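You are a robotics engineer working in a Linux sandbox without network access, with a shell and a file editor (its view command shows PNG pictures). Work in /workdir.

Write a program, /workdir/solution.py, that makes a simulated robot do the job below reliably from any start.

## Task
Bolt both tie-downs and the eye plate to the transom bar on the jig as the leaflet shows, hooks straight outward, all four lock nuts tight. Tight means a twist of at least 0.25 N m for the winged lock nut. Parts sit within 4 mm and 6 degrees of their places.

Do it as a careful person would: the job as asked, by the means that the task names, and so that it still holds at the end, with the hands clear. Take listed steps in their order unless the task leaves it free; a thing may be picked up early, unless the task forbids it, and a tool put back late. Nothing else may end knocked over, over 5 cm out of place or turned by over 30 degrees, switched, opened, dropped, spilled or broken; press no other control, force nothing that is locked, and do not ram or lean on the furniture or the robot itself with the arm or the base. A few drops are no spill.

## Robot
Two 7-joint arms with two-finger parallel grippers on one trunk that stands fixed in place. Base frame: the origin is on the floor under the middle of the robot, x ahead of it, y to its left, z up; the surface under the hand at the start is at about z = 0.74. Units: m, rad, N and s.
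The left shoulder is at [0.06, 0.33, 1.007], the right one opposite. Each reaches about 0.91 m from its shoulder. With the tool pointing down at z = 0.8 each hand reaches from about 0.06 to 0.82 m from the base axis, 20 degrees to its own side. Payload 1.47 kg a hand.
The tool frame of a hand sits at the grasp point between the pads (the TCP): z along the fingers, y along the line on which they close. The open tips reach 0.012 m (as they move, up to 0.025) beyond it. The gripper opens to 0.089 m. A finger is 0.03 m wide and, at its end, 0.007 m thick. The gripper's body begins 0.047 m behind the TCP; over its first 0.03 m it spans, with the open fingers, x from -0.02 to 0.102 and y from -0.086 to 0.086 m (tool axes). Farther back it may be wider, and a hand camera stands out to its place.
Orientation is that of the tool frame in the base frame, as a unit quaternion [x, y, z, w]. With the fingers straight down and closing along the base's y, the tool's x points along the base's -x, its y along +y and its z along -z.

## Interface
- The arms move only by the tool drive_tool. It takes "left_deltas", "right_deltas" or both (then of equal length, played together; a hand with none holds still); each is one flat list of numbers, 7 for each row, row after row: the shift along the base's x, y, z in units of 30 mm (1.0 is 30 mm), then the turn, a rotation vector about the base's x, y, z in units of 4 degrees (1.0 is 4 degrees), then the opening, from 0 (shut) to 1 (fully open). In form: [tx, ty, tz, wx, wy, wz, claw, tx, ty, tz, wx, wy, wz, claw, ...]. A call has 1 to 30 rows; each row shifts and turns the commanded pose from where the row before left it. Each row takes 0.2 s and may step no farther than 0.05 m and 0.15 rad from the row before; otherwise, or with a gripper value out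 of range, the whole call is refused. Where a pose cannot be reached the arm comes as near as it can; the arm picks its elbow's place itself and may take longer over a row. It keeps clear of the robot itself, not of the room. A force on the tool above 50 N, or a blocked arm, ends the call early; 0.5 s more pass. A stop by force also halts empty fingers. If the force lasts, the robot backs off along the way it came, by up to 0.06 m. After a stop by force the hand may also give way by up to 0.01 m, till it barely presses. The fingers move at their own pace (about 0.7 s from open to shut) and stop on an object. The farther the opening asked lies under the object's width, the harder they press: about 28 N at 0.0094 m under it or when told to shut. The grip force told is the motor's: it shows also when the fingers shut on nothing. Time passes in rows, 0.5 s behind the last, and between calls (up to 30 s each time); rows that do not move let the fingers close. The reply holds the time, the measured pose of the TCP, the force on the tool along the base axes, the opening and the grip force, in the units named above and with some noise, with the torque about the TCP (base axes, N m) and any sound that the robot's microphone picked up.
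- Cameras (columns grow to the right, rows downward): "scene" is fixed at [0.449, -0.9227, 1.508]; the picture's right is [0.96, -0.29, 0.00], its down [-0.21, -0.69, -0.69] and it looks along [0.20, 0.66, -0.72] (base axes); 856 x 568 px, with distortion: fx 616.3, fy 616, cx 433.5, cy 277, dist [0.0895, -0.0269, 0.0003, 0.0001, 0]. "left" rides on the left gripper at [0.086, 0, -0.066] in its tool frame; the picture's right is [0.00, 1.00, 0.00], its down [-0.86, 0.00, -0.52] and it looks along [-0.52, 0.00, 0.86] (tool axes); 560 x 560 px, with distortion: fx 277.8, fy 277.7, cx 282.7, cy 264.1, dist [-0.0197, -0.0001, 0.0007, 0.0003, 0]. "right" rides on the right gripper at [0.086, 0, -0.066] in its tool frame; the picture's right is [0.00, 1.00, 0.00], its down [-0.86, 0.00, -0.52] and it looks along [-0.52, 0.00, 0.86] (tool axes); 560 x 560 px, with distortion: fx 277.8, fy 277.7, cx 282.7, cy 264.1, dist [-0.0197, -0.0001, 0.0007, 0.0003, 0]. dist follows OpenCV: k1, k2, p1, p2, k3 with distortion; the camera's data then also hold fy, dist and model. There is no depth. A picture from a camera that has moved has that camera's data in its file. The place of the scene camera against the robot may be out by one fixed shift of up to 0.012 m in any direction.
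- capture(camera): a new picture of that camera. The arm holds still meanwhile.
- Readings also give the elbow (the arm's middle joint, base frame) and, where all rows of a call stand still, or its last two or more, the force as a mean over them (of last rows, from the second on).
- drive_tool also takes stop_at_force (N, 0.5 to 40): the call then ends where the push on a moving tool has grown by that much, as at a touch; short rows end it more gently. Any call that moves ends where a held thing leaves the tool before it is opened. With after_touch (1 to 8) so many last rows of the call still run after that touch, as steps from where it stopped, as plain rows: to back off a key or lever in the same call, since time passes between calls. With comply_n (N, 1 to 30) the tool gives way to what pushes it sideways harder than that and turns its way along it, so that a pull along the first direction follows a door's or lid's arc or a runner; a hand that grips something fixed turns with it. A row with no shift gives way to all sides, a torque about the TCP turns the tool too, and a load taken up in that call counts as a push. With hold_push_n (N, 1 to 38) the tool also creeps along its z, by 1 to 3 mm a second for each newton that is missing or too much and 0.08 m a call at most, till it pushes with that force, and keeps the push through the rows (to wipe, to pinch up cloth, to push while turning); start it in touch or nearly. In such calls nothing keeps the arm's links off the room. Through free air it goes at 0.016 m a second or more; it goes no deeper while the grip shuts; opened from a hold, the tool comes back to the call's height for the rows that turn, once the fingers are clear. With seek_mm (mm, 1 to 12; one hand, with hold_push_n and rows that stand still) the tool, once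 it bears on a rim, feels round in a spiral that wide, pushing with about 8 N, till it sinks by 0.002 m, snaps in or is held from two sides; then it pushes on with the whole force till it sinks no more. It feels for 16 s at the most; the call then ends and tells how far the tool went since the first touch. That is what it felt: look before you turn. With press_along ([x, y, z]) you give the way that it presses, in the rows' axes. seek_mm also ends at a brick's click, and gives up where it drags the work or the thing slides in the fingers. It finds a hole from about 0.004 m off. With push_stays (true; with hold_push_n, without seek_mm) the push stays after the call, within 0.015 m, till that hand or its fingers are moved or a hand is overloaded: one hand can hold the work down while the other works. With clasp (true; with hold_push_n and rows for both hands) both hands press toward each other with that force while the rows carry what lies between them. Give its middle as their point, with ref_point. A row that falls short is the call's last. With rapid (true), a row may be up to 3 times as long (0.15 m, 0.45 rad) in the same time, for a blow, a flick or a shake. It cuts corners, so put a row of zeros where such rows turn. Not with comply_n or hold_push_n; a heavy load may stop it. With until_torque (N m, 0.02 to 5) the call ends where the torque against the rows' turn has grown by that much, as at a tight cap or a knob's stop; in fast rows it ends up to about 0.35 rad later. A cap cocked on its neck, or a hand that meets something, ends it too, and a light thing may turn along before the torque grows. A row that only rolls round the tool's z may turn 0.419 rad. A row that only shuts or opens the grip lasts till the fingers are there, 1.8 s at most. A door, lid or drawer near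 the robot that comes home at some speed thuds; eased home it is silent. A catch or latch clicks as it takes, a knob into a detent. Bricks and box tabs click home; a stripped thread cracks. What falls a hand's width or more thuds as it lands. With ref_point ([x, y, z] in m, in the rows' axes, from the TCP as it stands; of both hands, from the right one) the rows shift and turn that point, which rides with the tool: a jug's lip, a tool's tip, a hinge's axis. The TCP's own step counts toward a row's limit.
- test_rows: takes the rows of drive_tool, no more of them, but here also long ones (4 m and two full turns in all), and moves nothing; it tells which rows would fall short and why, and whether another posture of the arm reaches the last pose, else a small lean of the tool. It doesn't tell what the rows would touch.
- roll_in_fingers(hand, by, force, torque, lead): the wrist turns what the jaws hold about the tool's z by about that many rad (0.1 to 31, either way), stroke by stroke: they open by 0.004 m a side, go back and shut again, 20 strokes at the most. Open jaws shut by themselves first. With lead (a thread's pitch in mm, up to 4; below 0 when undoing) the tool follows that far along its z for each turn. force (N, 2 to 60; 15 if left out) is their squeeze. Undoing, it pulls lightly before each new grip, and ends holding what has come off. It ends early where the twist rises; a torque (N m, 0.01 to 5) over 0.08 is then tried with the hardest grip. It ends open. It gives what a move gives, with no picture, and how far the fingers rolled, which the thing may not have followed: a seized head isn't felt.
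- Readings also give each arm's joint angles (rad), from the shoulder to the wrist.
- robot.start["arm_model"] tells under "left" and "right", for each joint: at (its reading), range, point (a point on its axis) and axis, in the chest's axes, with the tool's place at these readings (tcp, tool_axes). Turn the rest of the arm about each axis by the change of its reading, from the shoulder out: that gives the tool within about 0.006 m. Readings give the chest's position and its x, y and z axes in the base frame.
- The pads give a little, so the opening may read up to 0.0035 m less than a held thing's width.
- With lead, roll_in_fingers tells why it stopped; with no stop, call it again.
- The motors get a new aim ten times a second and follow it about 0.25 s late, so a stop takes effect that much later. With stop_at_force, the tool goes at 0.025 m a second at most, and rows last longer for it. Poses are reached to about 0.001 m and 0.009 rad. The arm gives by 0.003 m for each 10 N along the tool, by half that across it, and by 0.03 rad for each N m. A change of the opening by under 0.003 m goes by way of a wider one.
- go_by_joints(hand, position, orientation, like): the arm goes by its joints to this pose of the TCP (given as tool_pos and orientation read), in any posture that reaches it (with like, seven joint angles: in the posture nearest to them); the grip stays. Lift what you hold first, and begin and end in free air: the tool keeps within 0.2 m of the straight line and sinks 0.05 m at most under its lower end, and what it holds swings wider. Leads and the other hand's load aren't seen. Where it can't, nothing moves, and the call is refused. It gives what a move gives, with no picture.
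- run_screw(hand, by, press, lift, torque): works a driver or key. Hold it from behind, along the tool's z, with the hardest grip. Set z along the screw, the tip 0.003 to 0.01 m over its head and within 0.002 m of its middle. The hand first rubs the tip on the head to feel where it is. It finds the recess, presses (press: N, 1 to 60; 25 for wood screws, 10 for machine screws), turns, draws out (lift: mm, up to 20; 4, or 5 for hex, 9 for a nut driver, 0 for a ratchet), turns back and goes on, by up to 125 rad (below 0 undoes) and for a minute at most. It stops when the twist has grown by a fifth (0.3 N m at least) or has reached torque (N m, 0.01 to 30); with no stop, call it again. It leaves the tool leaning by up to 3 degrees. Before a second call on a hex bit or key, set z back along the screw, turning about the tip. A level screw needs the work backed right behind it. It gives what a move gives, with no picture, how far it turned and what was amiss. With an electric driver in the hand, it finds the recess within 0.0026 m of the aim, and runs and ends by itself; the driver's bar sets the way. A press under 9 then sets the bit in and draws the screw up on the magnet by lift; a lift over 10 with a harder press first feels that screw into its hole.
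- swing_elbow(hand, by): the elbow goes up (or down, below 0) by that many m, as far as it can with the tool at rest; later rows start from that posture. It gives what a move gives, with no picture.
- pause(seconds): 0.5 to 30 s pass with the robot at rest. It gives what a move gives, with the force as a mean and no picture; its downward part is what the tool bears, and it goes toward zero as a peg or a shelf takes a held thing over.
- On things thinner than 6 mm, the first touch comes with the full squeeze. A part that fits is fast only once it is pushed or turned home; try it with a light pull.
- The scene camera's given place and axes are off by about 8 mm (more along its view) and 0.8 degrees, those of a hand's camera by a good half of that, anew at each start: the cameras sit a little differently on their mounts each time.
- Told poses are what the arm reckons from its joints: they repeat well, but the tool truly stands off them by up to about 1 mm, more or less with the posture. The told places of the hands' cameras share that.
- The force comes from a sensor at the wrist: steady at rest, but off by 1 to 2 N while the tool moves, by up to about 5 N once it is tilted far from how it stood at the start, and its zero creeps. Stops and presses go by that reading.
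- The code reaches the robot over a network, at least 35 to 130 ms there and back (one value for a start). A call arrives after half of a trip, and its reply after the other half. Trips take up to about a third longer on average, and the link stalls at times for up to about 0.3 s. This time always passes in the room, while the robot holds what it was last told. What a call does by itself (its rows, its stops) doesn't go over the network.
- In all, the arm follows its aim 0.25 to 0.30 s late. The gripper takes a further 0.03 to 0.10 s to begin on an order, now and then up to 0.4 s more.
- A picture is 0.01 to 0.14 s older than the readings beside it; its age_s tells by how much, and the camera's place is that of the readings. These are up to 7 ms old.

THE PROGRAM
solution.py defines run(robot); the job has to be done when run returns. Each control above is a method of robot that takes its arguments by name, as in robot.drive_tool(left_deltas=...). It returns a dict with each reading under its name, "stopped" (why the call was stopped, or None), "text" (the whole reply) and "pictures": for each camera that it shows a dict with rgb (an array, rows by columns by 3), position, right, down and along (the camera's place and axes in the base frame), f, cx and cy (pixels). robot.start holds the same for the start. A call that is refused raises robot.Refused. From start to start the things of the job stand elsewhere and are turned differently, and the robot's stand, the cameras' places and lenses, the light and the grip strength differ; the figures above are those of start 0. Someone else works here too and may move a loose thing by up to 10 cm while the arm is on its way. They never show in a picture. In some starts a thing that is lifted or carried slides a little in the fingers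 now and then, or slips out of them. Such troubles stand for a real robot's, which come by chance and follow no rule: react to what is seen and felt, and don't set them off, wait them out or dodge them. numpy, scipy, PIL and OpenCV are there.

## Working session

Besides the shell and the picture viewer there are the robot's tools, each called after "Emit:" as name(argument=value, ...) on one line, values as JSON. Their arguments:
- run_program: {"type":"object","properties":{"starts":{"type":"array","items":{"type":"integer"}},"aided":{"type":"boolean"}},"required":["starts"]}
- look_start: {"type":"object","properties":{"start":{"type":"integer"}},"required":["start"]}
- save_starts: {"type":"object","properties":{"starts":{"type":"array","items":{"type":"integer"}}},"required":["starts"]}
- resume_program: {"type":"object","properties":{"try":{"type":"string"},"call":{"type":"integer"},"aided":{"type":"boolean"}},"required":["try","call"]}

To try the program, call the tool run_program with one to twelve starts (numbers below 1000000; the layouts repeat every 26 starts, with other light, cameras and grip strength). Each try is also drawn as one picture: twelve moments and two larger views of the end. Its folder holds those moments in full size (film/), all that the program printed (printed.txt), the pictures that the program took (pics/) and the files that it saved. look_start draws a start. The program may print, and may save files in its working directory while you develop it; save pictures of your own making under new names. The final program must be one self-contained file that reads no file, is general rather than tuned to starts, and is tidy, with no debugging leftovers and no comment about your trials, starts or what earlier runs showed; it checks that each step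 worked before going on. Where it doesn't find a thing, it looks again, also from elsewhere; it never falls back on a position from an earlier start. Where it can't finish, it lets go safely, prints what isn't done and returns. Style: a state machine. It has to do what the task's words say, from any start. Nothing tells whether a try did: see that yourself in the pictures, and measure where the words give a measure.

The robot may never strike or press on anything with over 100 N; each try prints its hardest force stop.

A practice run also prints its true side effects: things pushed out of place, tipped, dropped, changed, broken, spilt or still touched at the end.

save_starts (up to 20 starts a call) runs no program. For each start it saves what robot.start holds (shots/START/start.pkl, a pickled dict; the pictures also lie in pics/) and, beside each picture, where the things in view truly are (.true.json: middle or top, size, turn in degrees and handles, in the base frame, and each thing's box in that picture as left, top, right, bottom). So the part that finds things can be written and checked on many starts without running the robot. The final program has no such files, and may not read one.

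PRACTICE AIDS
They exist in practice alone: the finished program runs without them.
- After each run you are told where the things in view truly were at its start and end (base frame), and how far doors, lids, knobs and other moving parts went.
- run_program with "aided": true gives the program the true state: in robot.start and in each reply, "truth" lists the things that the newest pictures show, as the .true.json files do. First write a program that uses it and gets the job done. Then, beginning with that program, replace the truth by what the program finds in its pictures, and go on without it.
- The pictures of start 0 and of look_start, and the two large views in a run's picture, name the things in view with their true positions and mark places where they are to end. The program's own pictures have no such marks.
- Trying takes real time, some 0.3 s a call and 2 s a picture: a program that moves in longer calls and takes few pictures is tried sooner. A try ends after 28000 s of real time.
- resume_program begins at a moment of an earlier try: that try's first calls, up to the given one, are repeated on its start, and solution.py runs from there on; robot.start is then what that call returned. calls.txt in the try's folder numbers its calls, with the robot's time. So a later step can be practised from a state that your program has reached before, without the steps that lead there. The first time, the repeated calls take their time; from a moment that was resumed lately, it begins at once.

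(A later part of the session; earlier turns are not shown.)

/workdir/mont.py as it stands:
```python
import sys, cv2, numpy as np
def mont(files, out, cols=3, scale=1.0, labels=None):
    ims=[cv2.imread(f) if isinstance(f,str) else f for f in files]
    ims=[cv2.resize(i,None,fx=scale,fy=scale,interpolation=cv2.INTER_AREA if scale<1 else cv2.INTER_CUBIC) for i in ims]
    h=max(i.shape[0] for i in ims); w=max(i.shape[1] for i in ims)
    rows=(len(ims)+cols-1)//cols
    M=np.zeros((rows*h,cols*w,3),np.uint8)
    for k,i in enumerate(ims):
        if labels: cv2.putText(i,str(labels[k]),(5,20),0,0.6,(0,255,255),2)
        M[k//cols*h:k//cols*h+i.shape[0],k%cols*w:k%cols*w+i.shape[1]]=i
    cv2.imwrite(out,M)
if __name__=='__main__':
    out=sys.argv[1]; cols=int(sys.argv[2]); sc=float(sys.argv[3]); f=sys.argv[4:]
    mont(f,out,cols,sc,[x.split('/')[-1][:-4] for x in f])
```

```bash
cd /workdir; ls runs/005_start0 . ; head -c 3500 runs/005_start0/printed.txt; python3 -c "
import pickle,cv2
from mont import mont
import glob
f=glob.glob('runs/005_start0/**/pics.pkl',recursive=True)[0]
P=pickle.load(open(f,'rb'))
print(len(P),[p['tag'] for p in P])
I=[p['rgb'][...,::-1].copy() for p in P]
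mont(I[:9],'view/a.png',3,1,[f'{i} '+p['tag'] for i,p in enumerate(P)][:9])
mont(I[9:18],'view/b.png',3,1,[f'{i} '+p['tag'] for i,p in enumerate(P)][9:18])
mont(I[18:],'view/c.png',4,.85,[f'{i} '+p['tag'] for i,p in enumerate(P)][18:])
"
```

```text
.:
exp1.py
exp2.py
kin0.py
lib0.py
mont.py
pics
runs
shots
solution.py
start0
t.py
view

runs/005_start0:
calls.txt
film
film.png
pics
pics.pkl
printed.txt
solution.py
J t 3.7 left [0.45   0.4502 1.0001] [-0.0000e+00 -1.6000e-01 -1.6275e+02] F [-0.1, 0.2, 0.3] T [-0.03, -0.02, 0.02] w 0.0888 0.1 None []
    [-0.3  -0.23 -0.    2.18 -0.    1.18  0.  ] [-0.26, -0.225, -0.037, 2.183, -0.007, 1.183, 0.009] None
J t 7.4 right [ 0.5002 -0.3506  1.    ] [   0.36   -0.18 -179.88] F [0.1, -0.2, -0.1] T [0.02, 0.01, 0.0] w 0.0888 0.0 None []
    [-0.05 -0.12  0.01  2.07  0.    1.18 -0.05] [-0.019, -0.119, -0.026, 2.077, -0.005, 1.18, -0.044] None
 t 8.7 right [ 0.5002 -0.3506  1.    ] [   0.36   -0.18 -180.  ] F [0.1, -0.1, -0.1] T [0.01, 0.02, 0.0] w 0.0449 0.0 None []
 t 9.7 right [ 0.5002 -0.3506  1.    ] [   0.36   -0.18 -180.  ] F [0.1, 0.0, -0.1] T [0.0, 0.01, 0.0] w 0.0175 0.1 None []
 t 10.8 right [ 0.5002 -0.3506  1.    ] [   0.36   -0.18 -180.  ] F [0.1, 0.0, -0.1] T [-0.01, 0.02, 0.0] w 0.0 22.9 None []
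 t 12.3 right [ 0.5002 -0.3506  1.    ] [   0.36   -0.18 -180.  ] F [0.2, -0.1, -0.1] T [0.01, 0.03, 0.0] w 0.0888 0.1 None []
L t 14.6 right [ 0.6636 -0.5372  0.9989] [-42.78   7.21 155.89] F [-0.1, -0.2, 0.1] T [0.01, -0.01, 0.02] w 0.0888 0.0 None []
    [ 0.6637 -0.5375  0.999 ] [-0.33  0.21  0.    1.9  -0.    0.49  0.  ] [-0.176, 0.215, -0.162, 1.899, 0.072, 0.494, -0.051]
L t 16.2 right [ 0.6613 -0.3482  0.9996] [-47.57   0.89 171.58] F [0.0, 0.0, 0.1] T [0.0, 0.02, 0.0] w 0.0888 0.0 None []
    [ 0.6616 -0.3488  0.999 ] [-0.03  0.1   0.    2.05 -0.    0.45  0.  ] [0.0, 0.094, -0.03, 2.053, -0.005, 0.454, 0.01]
L t 17.9 right [ 0.6634 -0.1598  0.9991] [  44.04    6.15 -158.73] F [-0.2, 0.0, 0.2] T [-0.02, -0.01, 0.0] w 0.0888 0.0 None []
    [ 0.663  -0.1604  0.999 ] [ 0.27  0.17  0.    1.95 -0.    0.47  0.  ] [0.162, 0.176, 0.117, 1.951, -0.04, 0.475, 0.026]
L t 20.4 right [0.6679 0.028  0.9988] [  40.11   11.51 -144.44] F [-0.2, -0.1, 0.2] T [0.01, -0.01, 0.01] w 0.0888 0.2 None []
    [0.667  0.0304 0.999 ] [ 0.54  0.44  0.    1.58 -0.    0.58  0.  ] [0.354, 0.442, 0.209, 1.59, -0.136, 0.576, 0.077]
L t 22.1 right [ 0.6338 -0.0368  0.8444] [  41.09    9.64 -148.1 ] F [-0.4, 0.3, 0.1] T [-0.02, -0.03, -0.01] w 0.0888 0.0 None []
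    [ 0.6352 -0.0377  0.8441] [ 0.47  0.49  0.    2.   -0.    0.11  0.  ] [0.368, 0.487, 0.089, 2.0, -0.216, 0.117, 0.173]
L t 23.3 right [ 0.6706 -0.0206  0.8518] [  13.38    3.15 -152.56] F [0.1, -0.2, 0.0] T [0.02, 0.0, 0.01] w 0.0888 0.1 None []
    [ 0.6692 -0.0204  0.8515] [ 0.47  0.72  0.    1.4  -0.    0.85  0.  ] [0.354, 0.73, 0.161, 1.388, -0.141, 0.86, 0.077]
L t 25.7 right [ 0.5424 -0.0199  0.8583] [  39.5    11.88 -142.72] F [0.1, -0.1, 0.3] T [0.01, 0.04, 0.01] w 0.0888 0.1 None []
    [ 0.5422 -0.021   0.8591] [ 0.57  0.27  0.    2.29 -0.    0.04  0.  ] [0.412, 0.276, 0.127, 2.286, -0.239, 0.042, 0.194]
L t 27.1 right [5.729e-01 5.000e-04 8.668e-01] [  13.05    3.53 -146.75] F [-0.2, -0.2, 0.1] T [0.02, -0.02, 0.01] w 0.0888 0.0 None []
    [ 5.742e-01 -5.000e-04  8.665e-01] [ 0.57  0.46  0.    1.78 -0.    0.73  0.  ] [0.344, 0.466, 0.26, 1.784, -0.176, 0.737, 0.117]
L t 28.9 right [ 0.6323 -0.1792  0.8445] [  44.25    5.68 -159.64] F [0.0, 0.1, 0.0] T [0.0, 0.02, 0.01] w 0.0888 0.0 None []
    [ 0.6323 -0.1799  0.8441] [ 0.26  0.35 -0.    2.22 -0.    0.02  0.  ] [0.152, 0.354, 0.079, 2.218, -0.206, 0.03, 0.164]
L t 30.3 right [ 0.6701 -0.1717  0.8516] [  13.85    2.17 -164.92] F [-0.1, 0.0, 0.0] T [-0.01, -0.01, 0.01] w 0.0888 0.1 None []
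    [ 0.6691 -0.1702  0.8515] [ 0.26  0.54  0.    1.7  -0.    0.73  0.  ] [0.106, 0.548, 0.171, 1.691, -0.122, 0.74433 ['home', 'fingers', 'fingers', 'fingers', 'fingers', 'survey', 'survey', 'survey', 'survey', 'jig', 'jig', 'bolts', 'bolts', 'jig', 'jig', 'gold', 'gold', 'bar', 'bar', 'nuts', 'nuts', 'eye', 'td', 'survey', 'survey', 'td', 'td', 'td', 'td', 'wide', 'wide', 'wide', 'wide']
```

View /workdir/view/a.png

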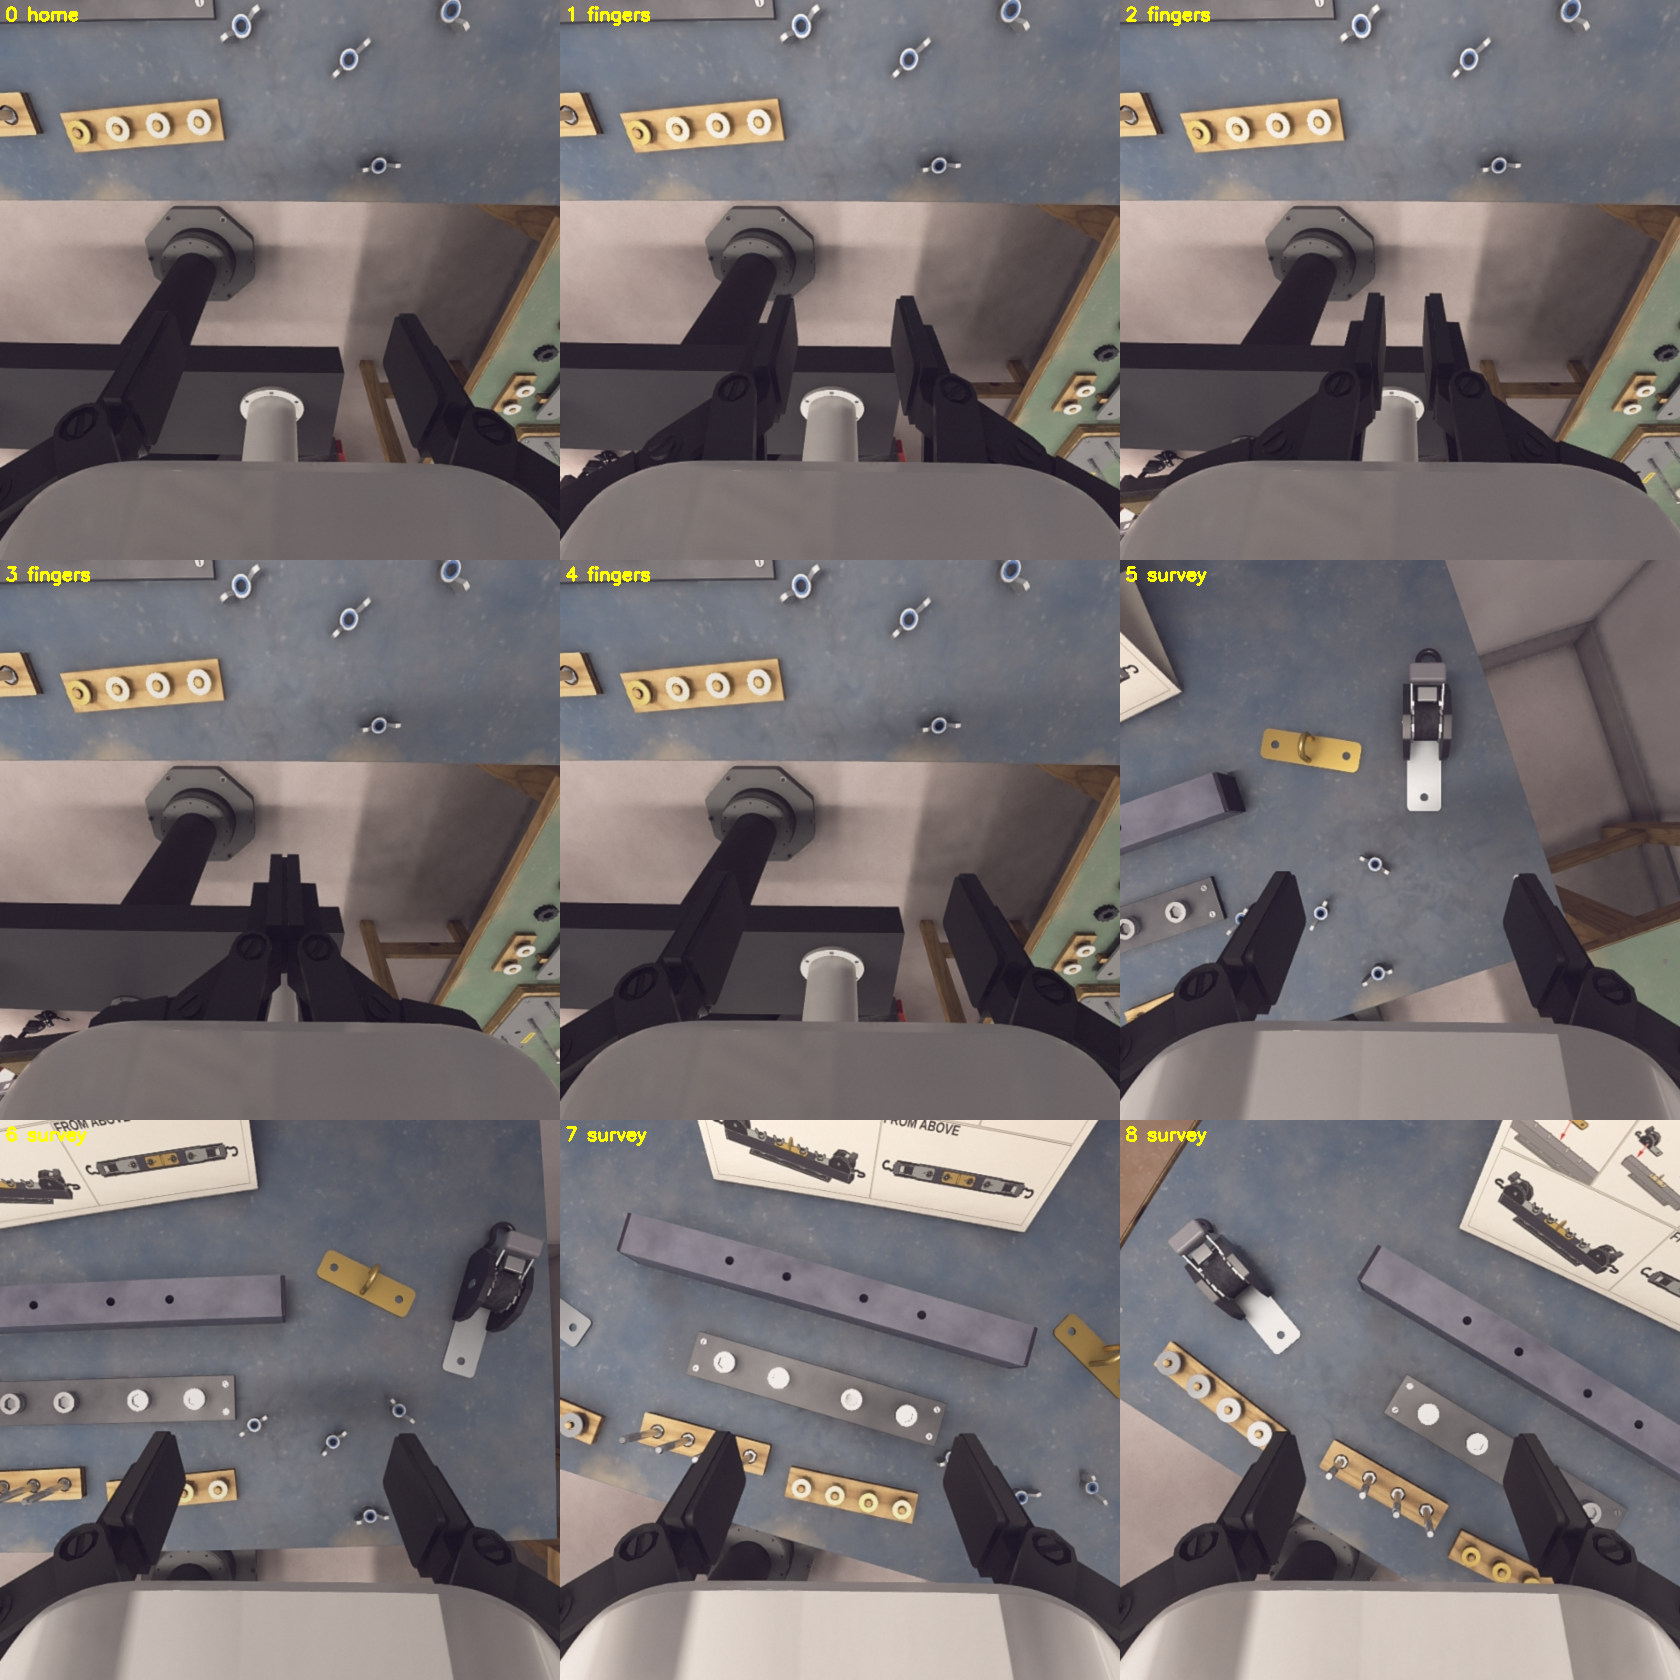

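View /workdir/view/b.png

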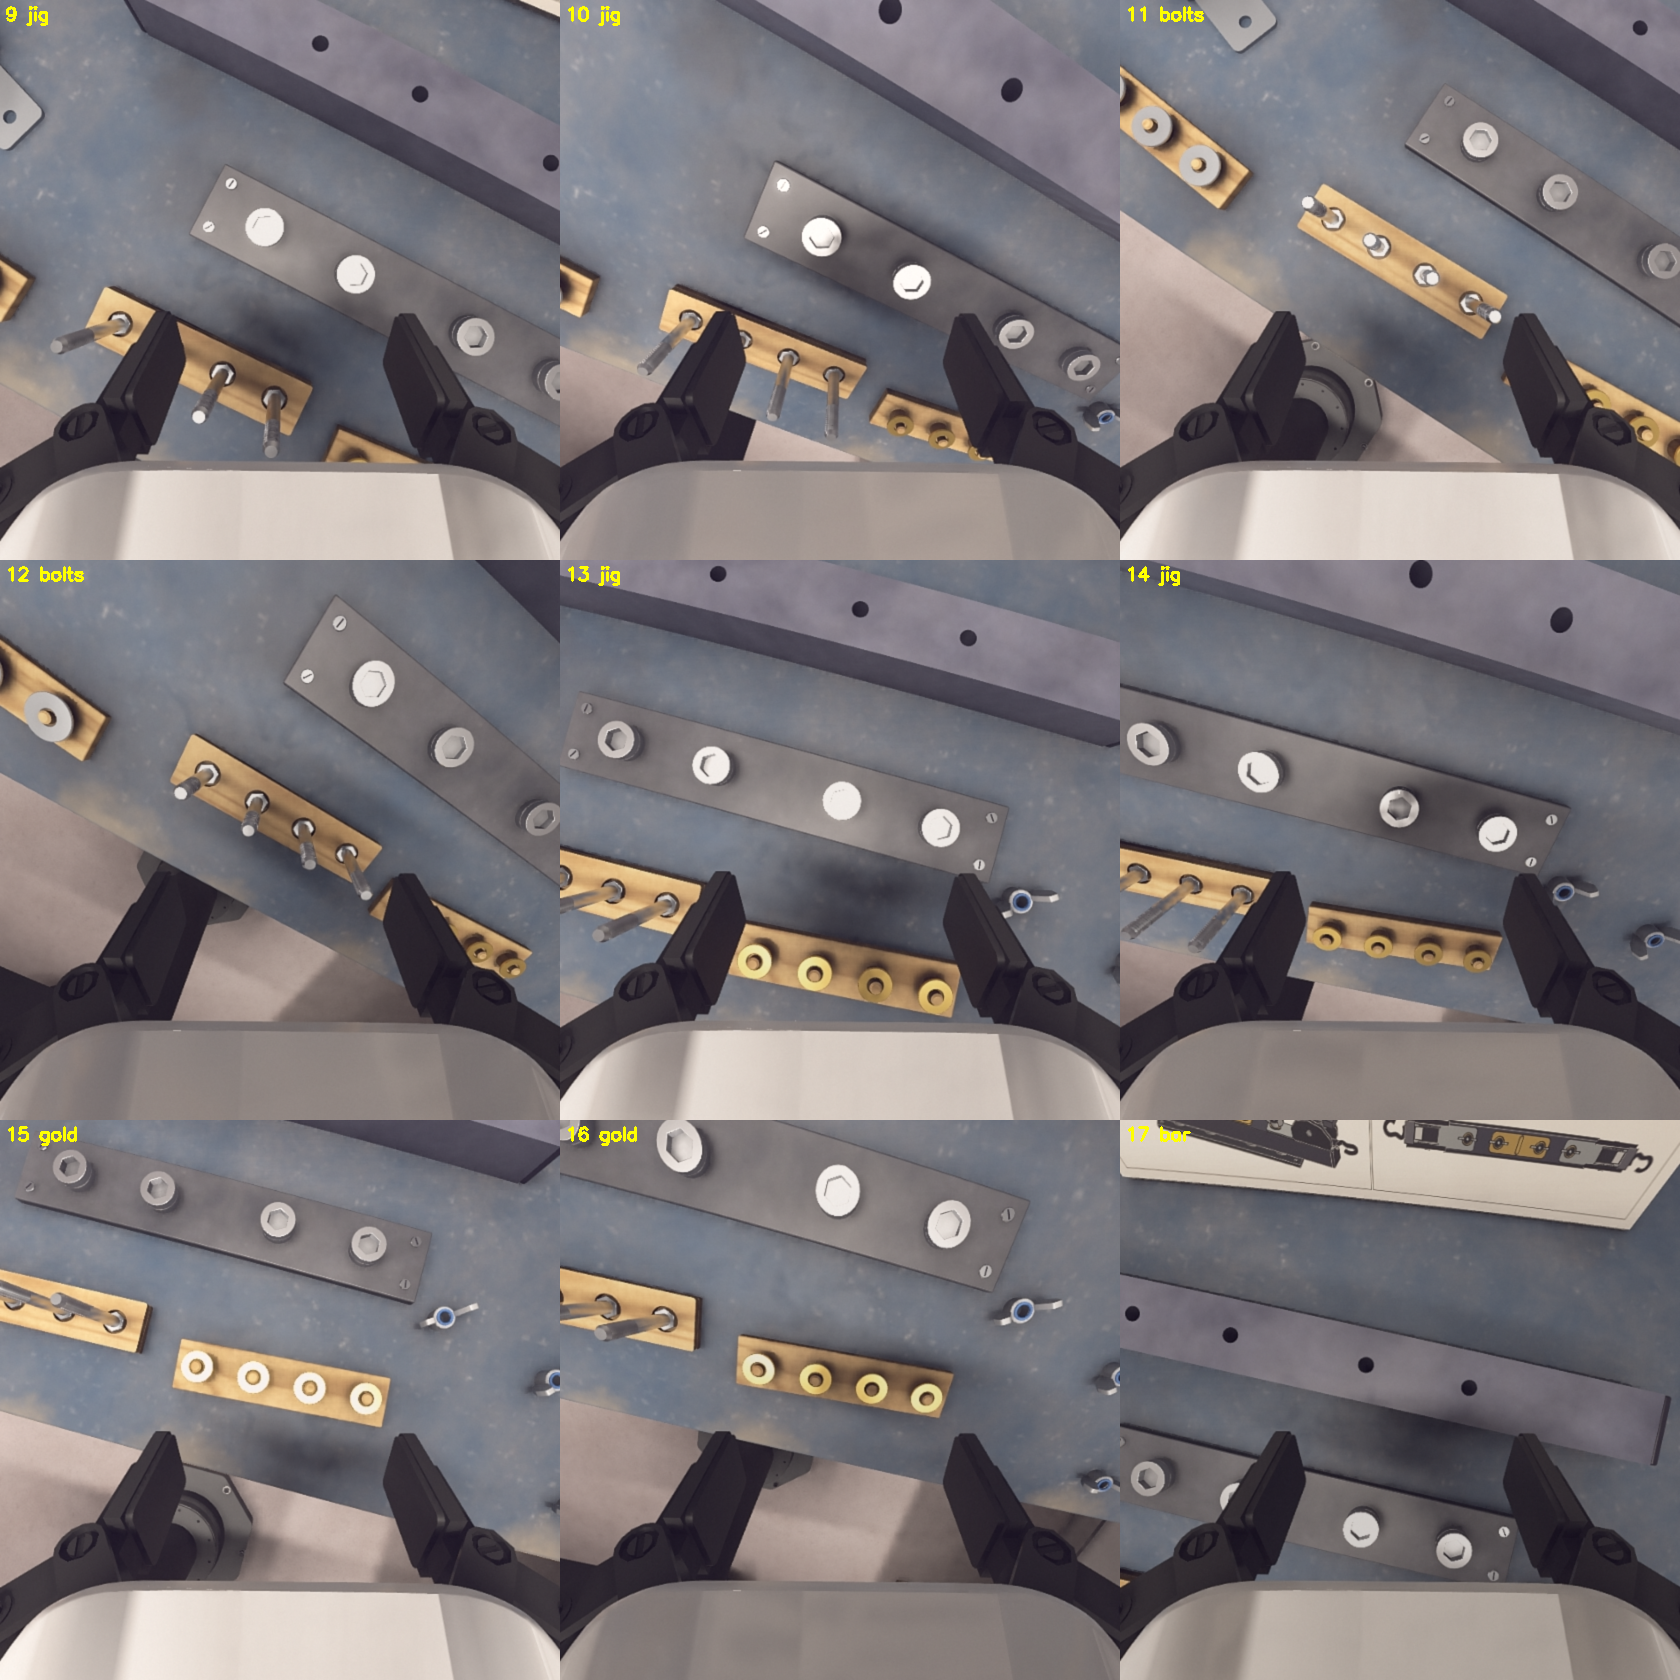

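View /workdir/view/c.png

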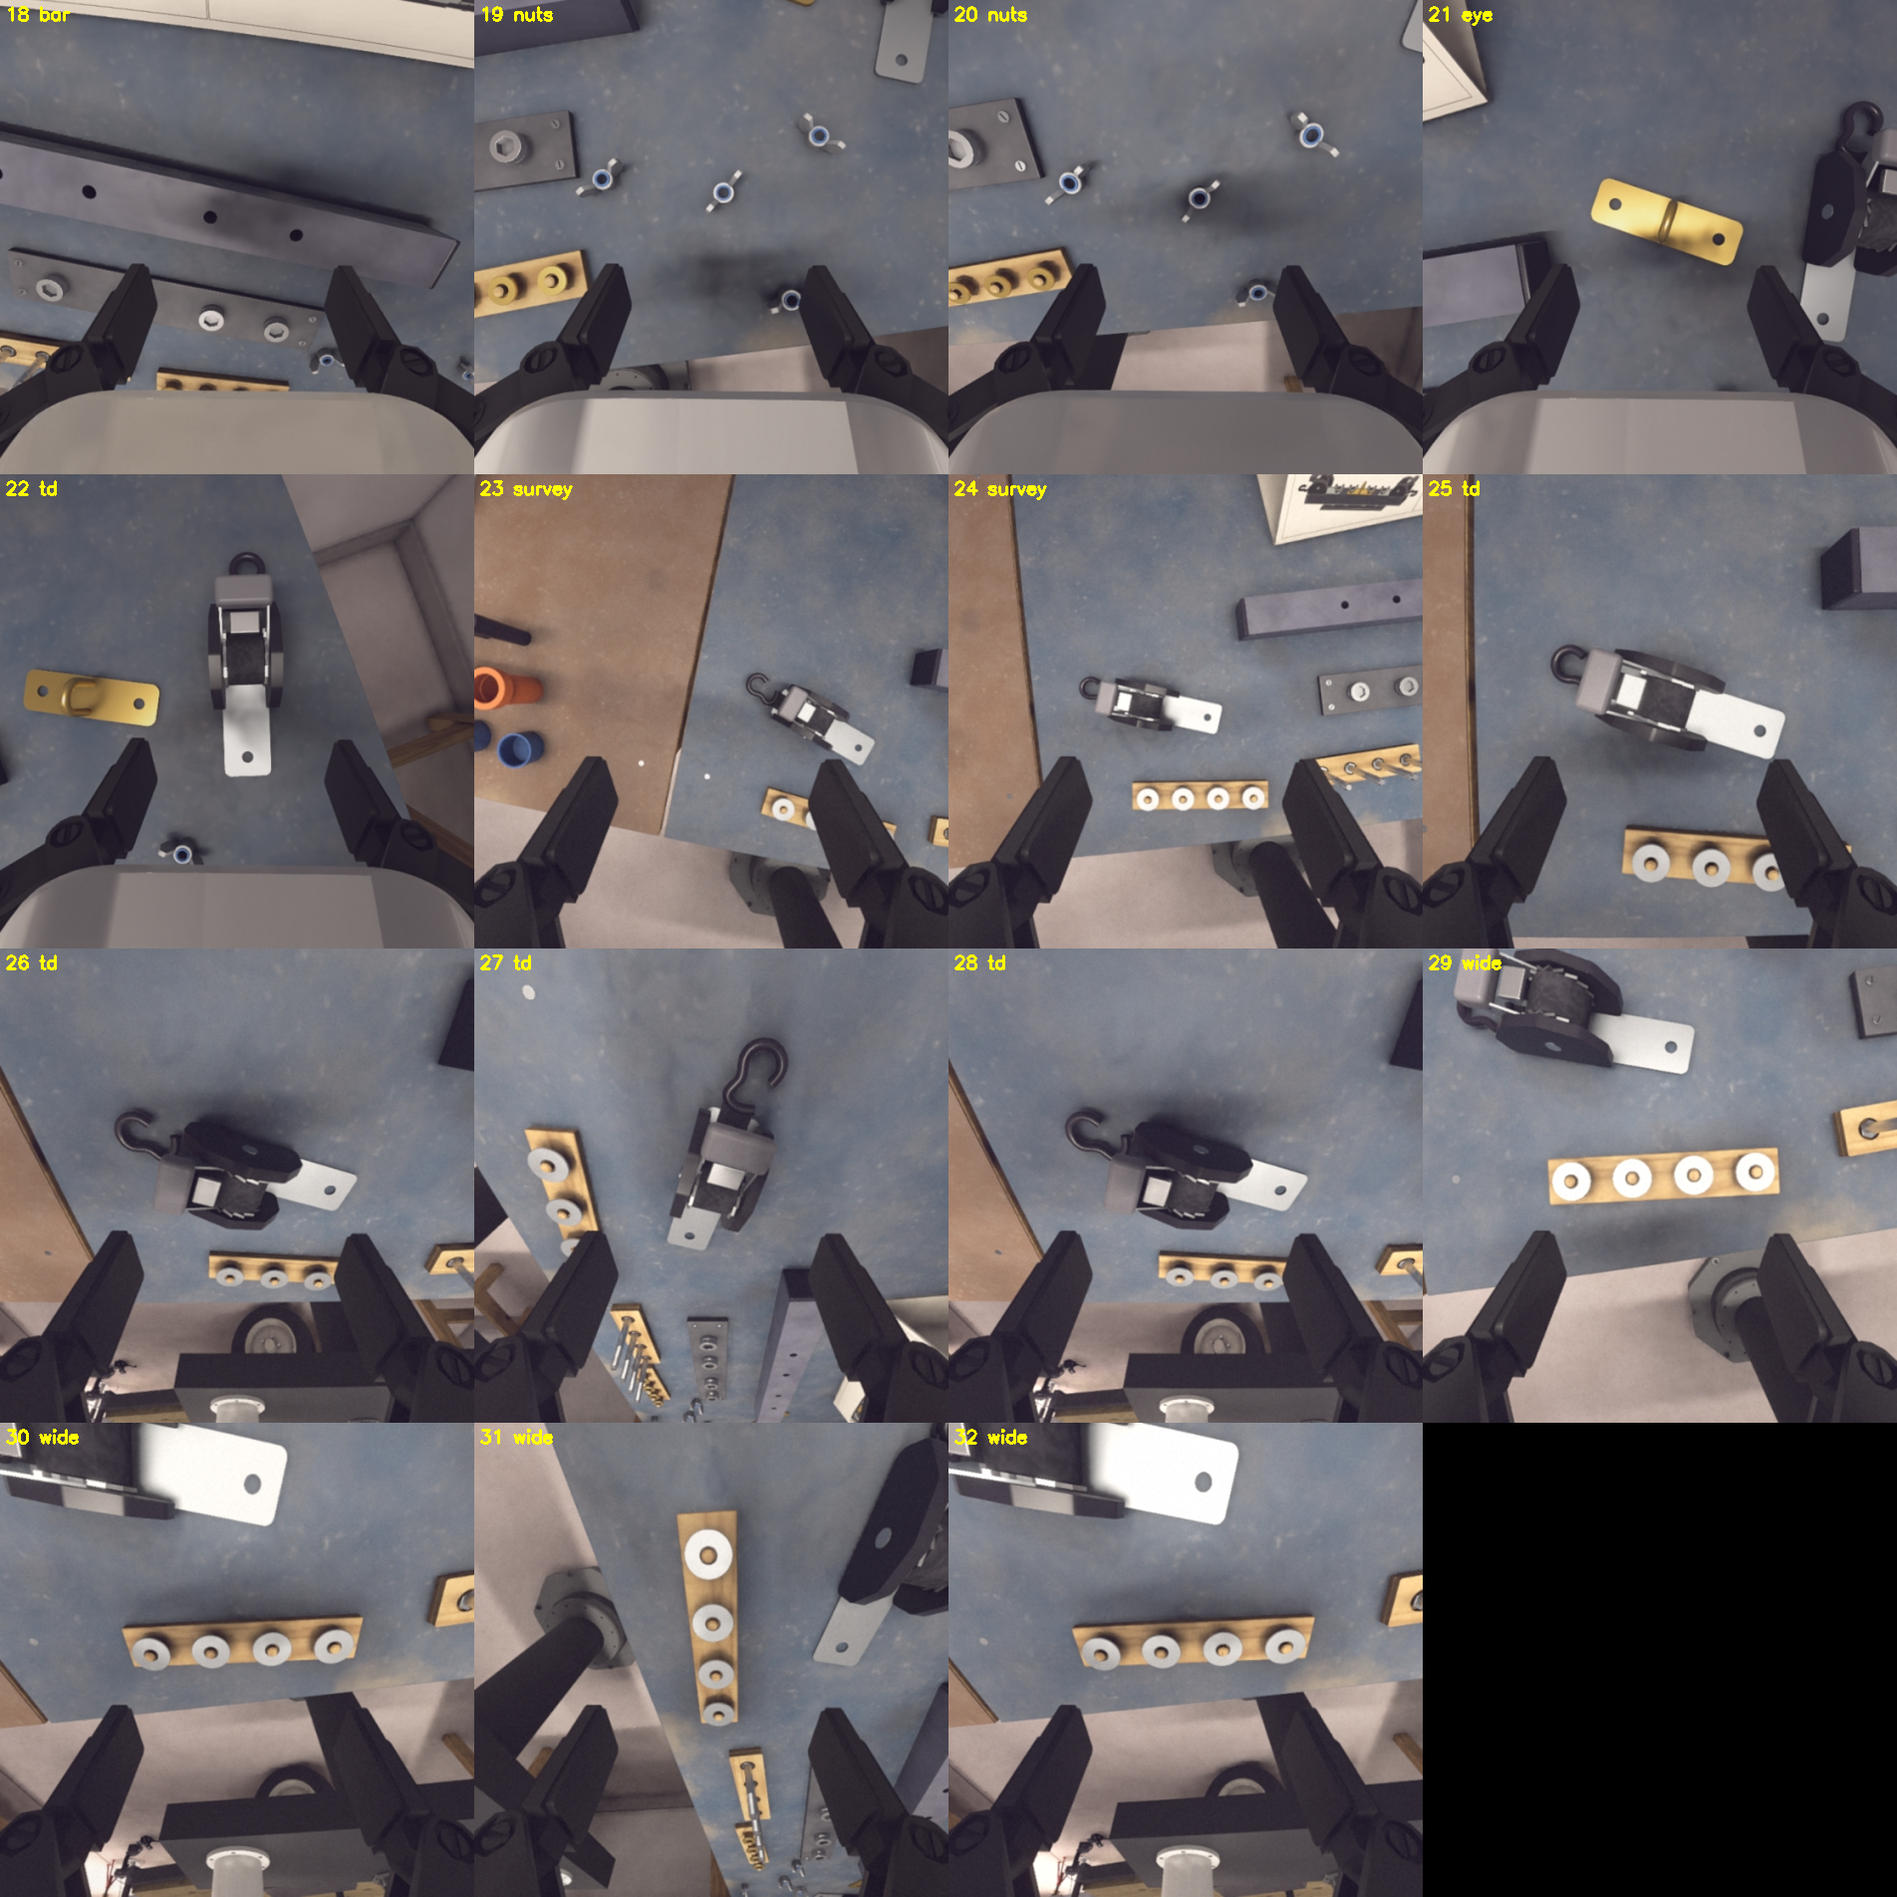

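```bash
cd /workdir; cat > geo.py <<'E'
exec(open('lib0.py').read()); exec(open('kin0.py').read())
from scipy.optimize import least_squares
from scipy.sparse import lil_matrix
from mont import mont
np.set_printoptions(precision=4,suppress=True,linewidth=160)
class View:
    def __init__(s,p,cal=None):
        s.p=p; s.rgb=p['rgb']; s.gray=cv2.cvtColor(s.rgb,cv2.COLOR_RGB2GRAY)
        s.K=np.array([[p['f'],0,p['cx']],[0,p['fy'],p['cy']],[0,0,1]]); s.dist=np.array(p['dist'],float)
        s.R0=Rot.from_matrix(np.array([p['right'],p['down'],p['along']]).T).as_matrix(); s.c0=np.array(p['position'])
        s.set(np.zeros(6) if cal is None else cal)
    def set(s,cal):
        s.R=s.R0@cv2.Rodrigues(np.array(cal[3:6]))[0]; s.c=s.c0+s.R0@cal[:3]
    def proj(s,P):
        P=np.asarray(P,float); Q=(P-s.c)@s.R; z=np.maximum(Q[...,2],1e-3); x=Q[...,0]/z; y=Q[...,1]/z
        r2=np.minimum(x*x+y*y,4); k1,k2,p1,p2,k3=s.dist; g=1+k1*r2+k2*r2*r2+k3*r2**3
        xd=x*g+2*p1*x*y+p2*(r2+2*x*x); yd=y*g+p1*(r2+2*y*y)+2*p2*x*y
        return np.stack([xd*s.K[0,0]+s.K[0,2],yd*s.K[1,1]+s.K[1,2]],-1)
    def ray(s,uv):
        n=cv2.undistortPoints(np.asarray(uv,float).reshape(-1,1,2),s.K,s.dist).reshape(-1,2)
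        return np.c_[n,np.ones(len(n))]@s.R.T
    def plane(s,uv,z):
        d=s.ray(uv); return s.c+d*((z-s.c[2])/d[:,2])[:,None]
    def ortho(s,o,ex,ey,w,h,res,img=None):
        u,v=np.meshgrid((np.arange(w)-(w-1)/2)*res,(np.arange(h)-(h-1)/2)*res)
        uv=s.proj(np.array(o)+u[...,None]*np.array(ex)+v[...,None]*np.array(ey)).astype(np.float32)
        return cv2.remap(s.rgb if img is None else img,uv[...,0],uv[...,1],cv2.INTER_CUBIC)
def tracks(V):
    sift=cv2.SIFT_create(contrastThreshold=0.01); F=[]
    for v in V:
        m=np.full(v.gray.shape,255,np.uint8); m[450:]=0; m[305:,:190]=0; m[305:,380:]=0
        k,d=sift.detectAndCompute(v.gray,m); F.append((np.array([x.pt for x in k]),d))
    M=[]
    for i in range(len(V)):
        for j in range(i):
            ms=cv2.BFMatcher().knnMatch(F[i][1],F[j][1],k=2)
            g=[a for a,b in ms if a.distance<0.7*b.distance]
            if not g: continue
            a=F[i][0][[x.queryIdx for x in g]]; b=F[j][0][[x.trainIdx for x in g]]
            A=V[i].plane(a,0.74); B=V[j].plane(b,0.74); ok=(np.linalg.norm(A-B,axis=1)<0.012)&(A[:,0]>0.5)&(A[:,0]<0.92)
            if ok.sum()>5: M.append((i,j,a[ok],b[ok]))
    return M
def calib(V,M,free_z=True):
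    def res(x):
        for v in V: v.set(x[:6])
        return np.concatenate([(V[i].plane(a,0.74+x[6]*free_z)-V[j].plane(b,0.74+x[6]*free_z))[:,:2].ravel() for i,j,a,b in M])*1000
    r=least_squares(res,np.zeros(7),loss='cauchy',f_scale=0.5,x_scale=[.001]*3+[.005]*3+[.001])
    e=res(r.x); return r.x,e
E
cat > t.py <<'E'
exec(open('geo.py').read())
P=pickle.load(open('runs/005_start0/pics.pkl','rb'))
cal={}
for h,idx in [('right',range(4,23)),('left',range(23,33))]:
    V=[View(P[i]) for i in idx]; M=tracks(V)
    print(len(M),sum(len(m[2]) for m in M))
    for fz in [True,False]:
        x,e=calib(V,M,fz); print(h,x*1000,np.median(abs(e)))
    cal[h]=x[:6]
    # per-view residual
    for k,v in enumerate(V):
        d=[ (V[i].plane(a,.74)-V[j].plane(b,.74))*(1 if i==k else -1) for i,j,a,b in M if k in(i,j)]
        if d: d=np.concatenate(d); print(idx[k],len(d),np.median(d,0)[:2]*1000, v.p['age_s'], np.round(v.p['tcp'][1].T@(v.c0-v.p['tcp'][0]),4))
pickle.dump(cal,open('cal0.pkl','wb'))
E
python3 t.py
```

```text
49 727
right [-0.1602  2.4211 -8.5213  7.3387 -3.2698 -6.7714  0.9629] 0.5715060562637708
right [-0.324   2.2182 -7.6943  6.6953 -3.2913 -6.9762  0.    ] 0.5858264488579068
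4 66 [-0.2157 -0.1884] 0.045 [ 0.0871 -0.0004 -0.0668]
5 88 [ 0.3489 -0.1877] 0.05 [ 0.0869 -0.0003 -0.0668]
6 81 [-0.1565  0.7783] 0.037 [ 0.0873 -0.0009 -0.0669]
7 166 [-0.0861 -0.0352] 0.046 [ 0.0871  0.     -0.0662]
8 65 [-0.056  0.22 ] 0.036 [ 0.0869 -0.0001 -0.0668]
9 126 [ 0.4907 -0.5222] 0.022 [ 0.0871  0.0007 -0.0661]
10 83 [-0.727   0.2174] 0.04 [ 0.0868 -0.0008 -0.0666]
11 121 [-0.0027  0.46  ] 0.029 [ 0.0873 -0.0004 -0.0668]
12 77 [ 0.0588 -0.6042] 0.022 [ 0.0873  0.0007 -0.0661]
13 81 [ 0.0936 -1.2308] 0.041 [ 0.0871  0.001  -0.0667]
14 31 [-0.2772  0.4582] 0.033 [ 0.087   0.0001 -0.0667]
15 115 [0.4007 0.317 ] 0.036 [ 0.0876 -0.     -0.0667]
16 100 [-0.3343 -0.3654] 0.032 [ 0.0871  0.0006 -0.0667]
17 33 [ 0.2404 -0.0384] 0.035 [ 0.0872  0.0001 -0.0666]
18 15 [-0.0787 -0.0415] 0.024 [ 0.0868 -0.0005 -0.0662]
19 94 [0.1088 0.5061] 0.044 [ 0.0871 -0.0011 -0.0665]
20 67 [-0.2097 -0.1392] 0.029 [ 0.087  -0.     -0.0669]
22 45 [-0.6968  1.3675] 0.022 [ 0.0874 -0.0002 -0.0664]
16 441
left [ 1.4271 -4.4763  9.0724 -6.3545 -6.3632 -7.3515  0.8349] 0.4392639554619687
left [ 1.4974 -4.6231  9.479  -6.2495 -6.0635 -6.6237  0.    ] 0.4335952026396084
23 27 [-0.4324  0.9523] 0.046 [ 0.0854 -0.0008 -0.0664]
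24 59 [-0.2194 -0.1351] 0.042 [ 0.0857  0.0006 -0.0662]
25 60 [ 0.2194 -0.1305] 0.045 [ 0.0858 -0.0006 -0.0664]
26 147 [-0.0466  0.6128] 0.055 [ 0.0859 -0.0008 -0.0649]
27 18 [-0.4555 -0.6688] 0.048 [ 0.0871 -0.0009 -0.0657]
28 159 [ 0.034  -0.5885] 0.03 [ 0.0859 -0.0005 -0.0658]
29 46 [0.3459 0.1123] 0.05 [ 0.0855 -0.0004 -0.066 ]
30 180 [-0.042   0.0247] 0.026 [ 0.0856 -0.0005 -0.0659]
31 15 [0.4315 0.253 ] 0.042 [ 0.0869 -0.0006 -0.0655]
32 171 [ 0.0328 -0.013 ] 0.025 [ 0.0856 -0.0007 -0.0661]
```

```bash
cd /workdir; cat > t.py <<'E'
exec(open('geo.py').read())
P=pickle.load(open('runs/005_start0/pics.pkl','rb')); cal=pickle.load(open('cal0.pkl','rb'))
V=[View(p,cal[p['hand']]) for p in P]
def crop(i,X,r=40,s=5):
    u,v=V[i].proj(np.array(X)); 
    c=cv2.getRectSubPix(V[i].rgb,(2*r,2*r),(float(u),float(v)))
    return cv2.resize(c,None,fx=s,fy=s,interpolation=cv2.INTER_LANCZOS4)[...,::-1].copy()
def cropuv(i,u,v,r=40,s=5):
    c=cv2.getRectSubPix(V[i].rgb,(2*r,2*r),(float(u),float(v)))
    return cv2.resize(c,None,fx=s,fy=s,interpolation=cv2.INTER_LANCZOS4)[...,::-1].copy()
L=[cropuv(15,278,100),cropuv(16,118,35),cropuv(14,280,250),cropuv(12,455,188),
   cropuv(11,235,230),cropuv(12,200,220),cropuv(10,222,380),cropuv(14,258,385),
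   cropuv(16,468,192),cropuv(20,430,160),cropuv(19,152,210),cropuv(31,276,160)]
mont(L,'view/a.png',4,1)
E
python3 t.py
```

```text
(no output)
```

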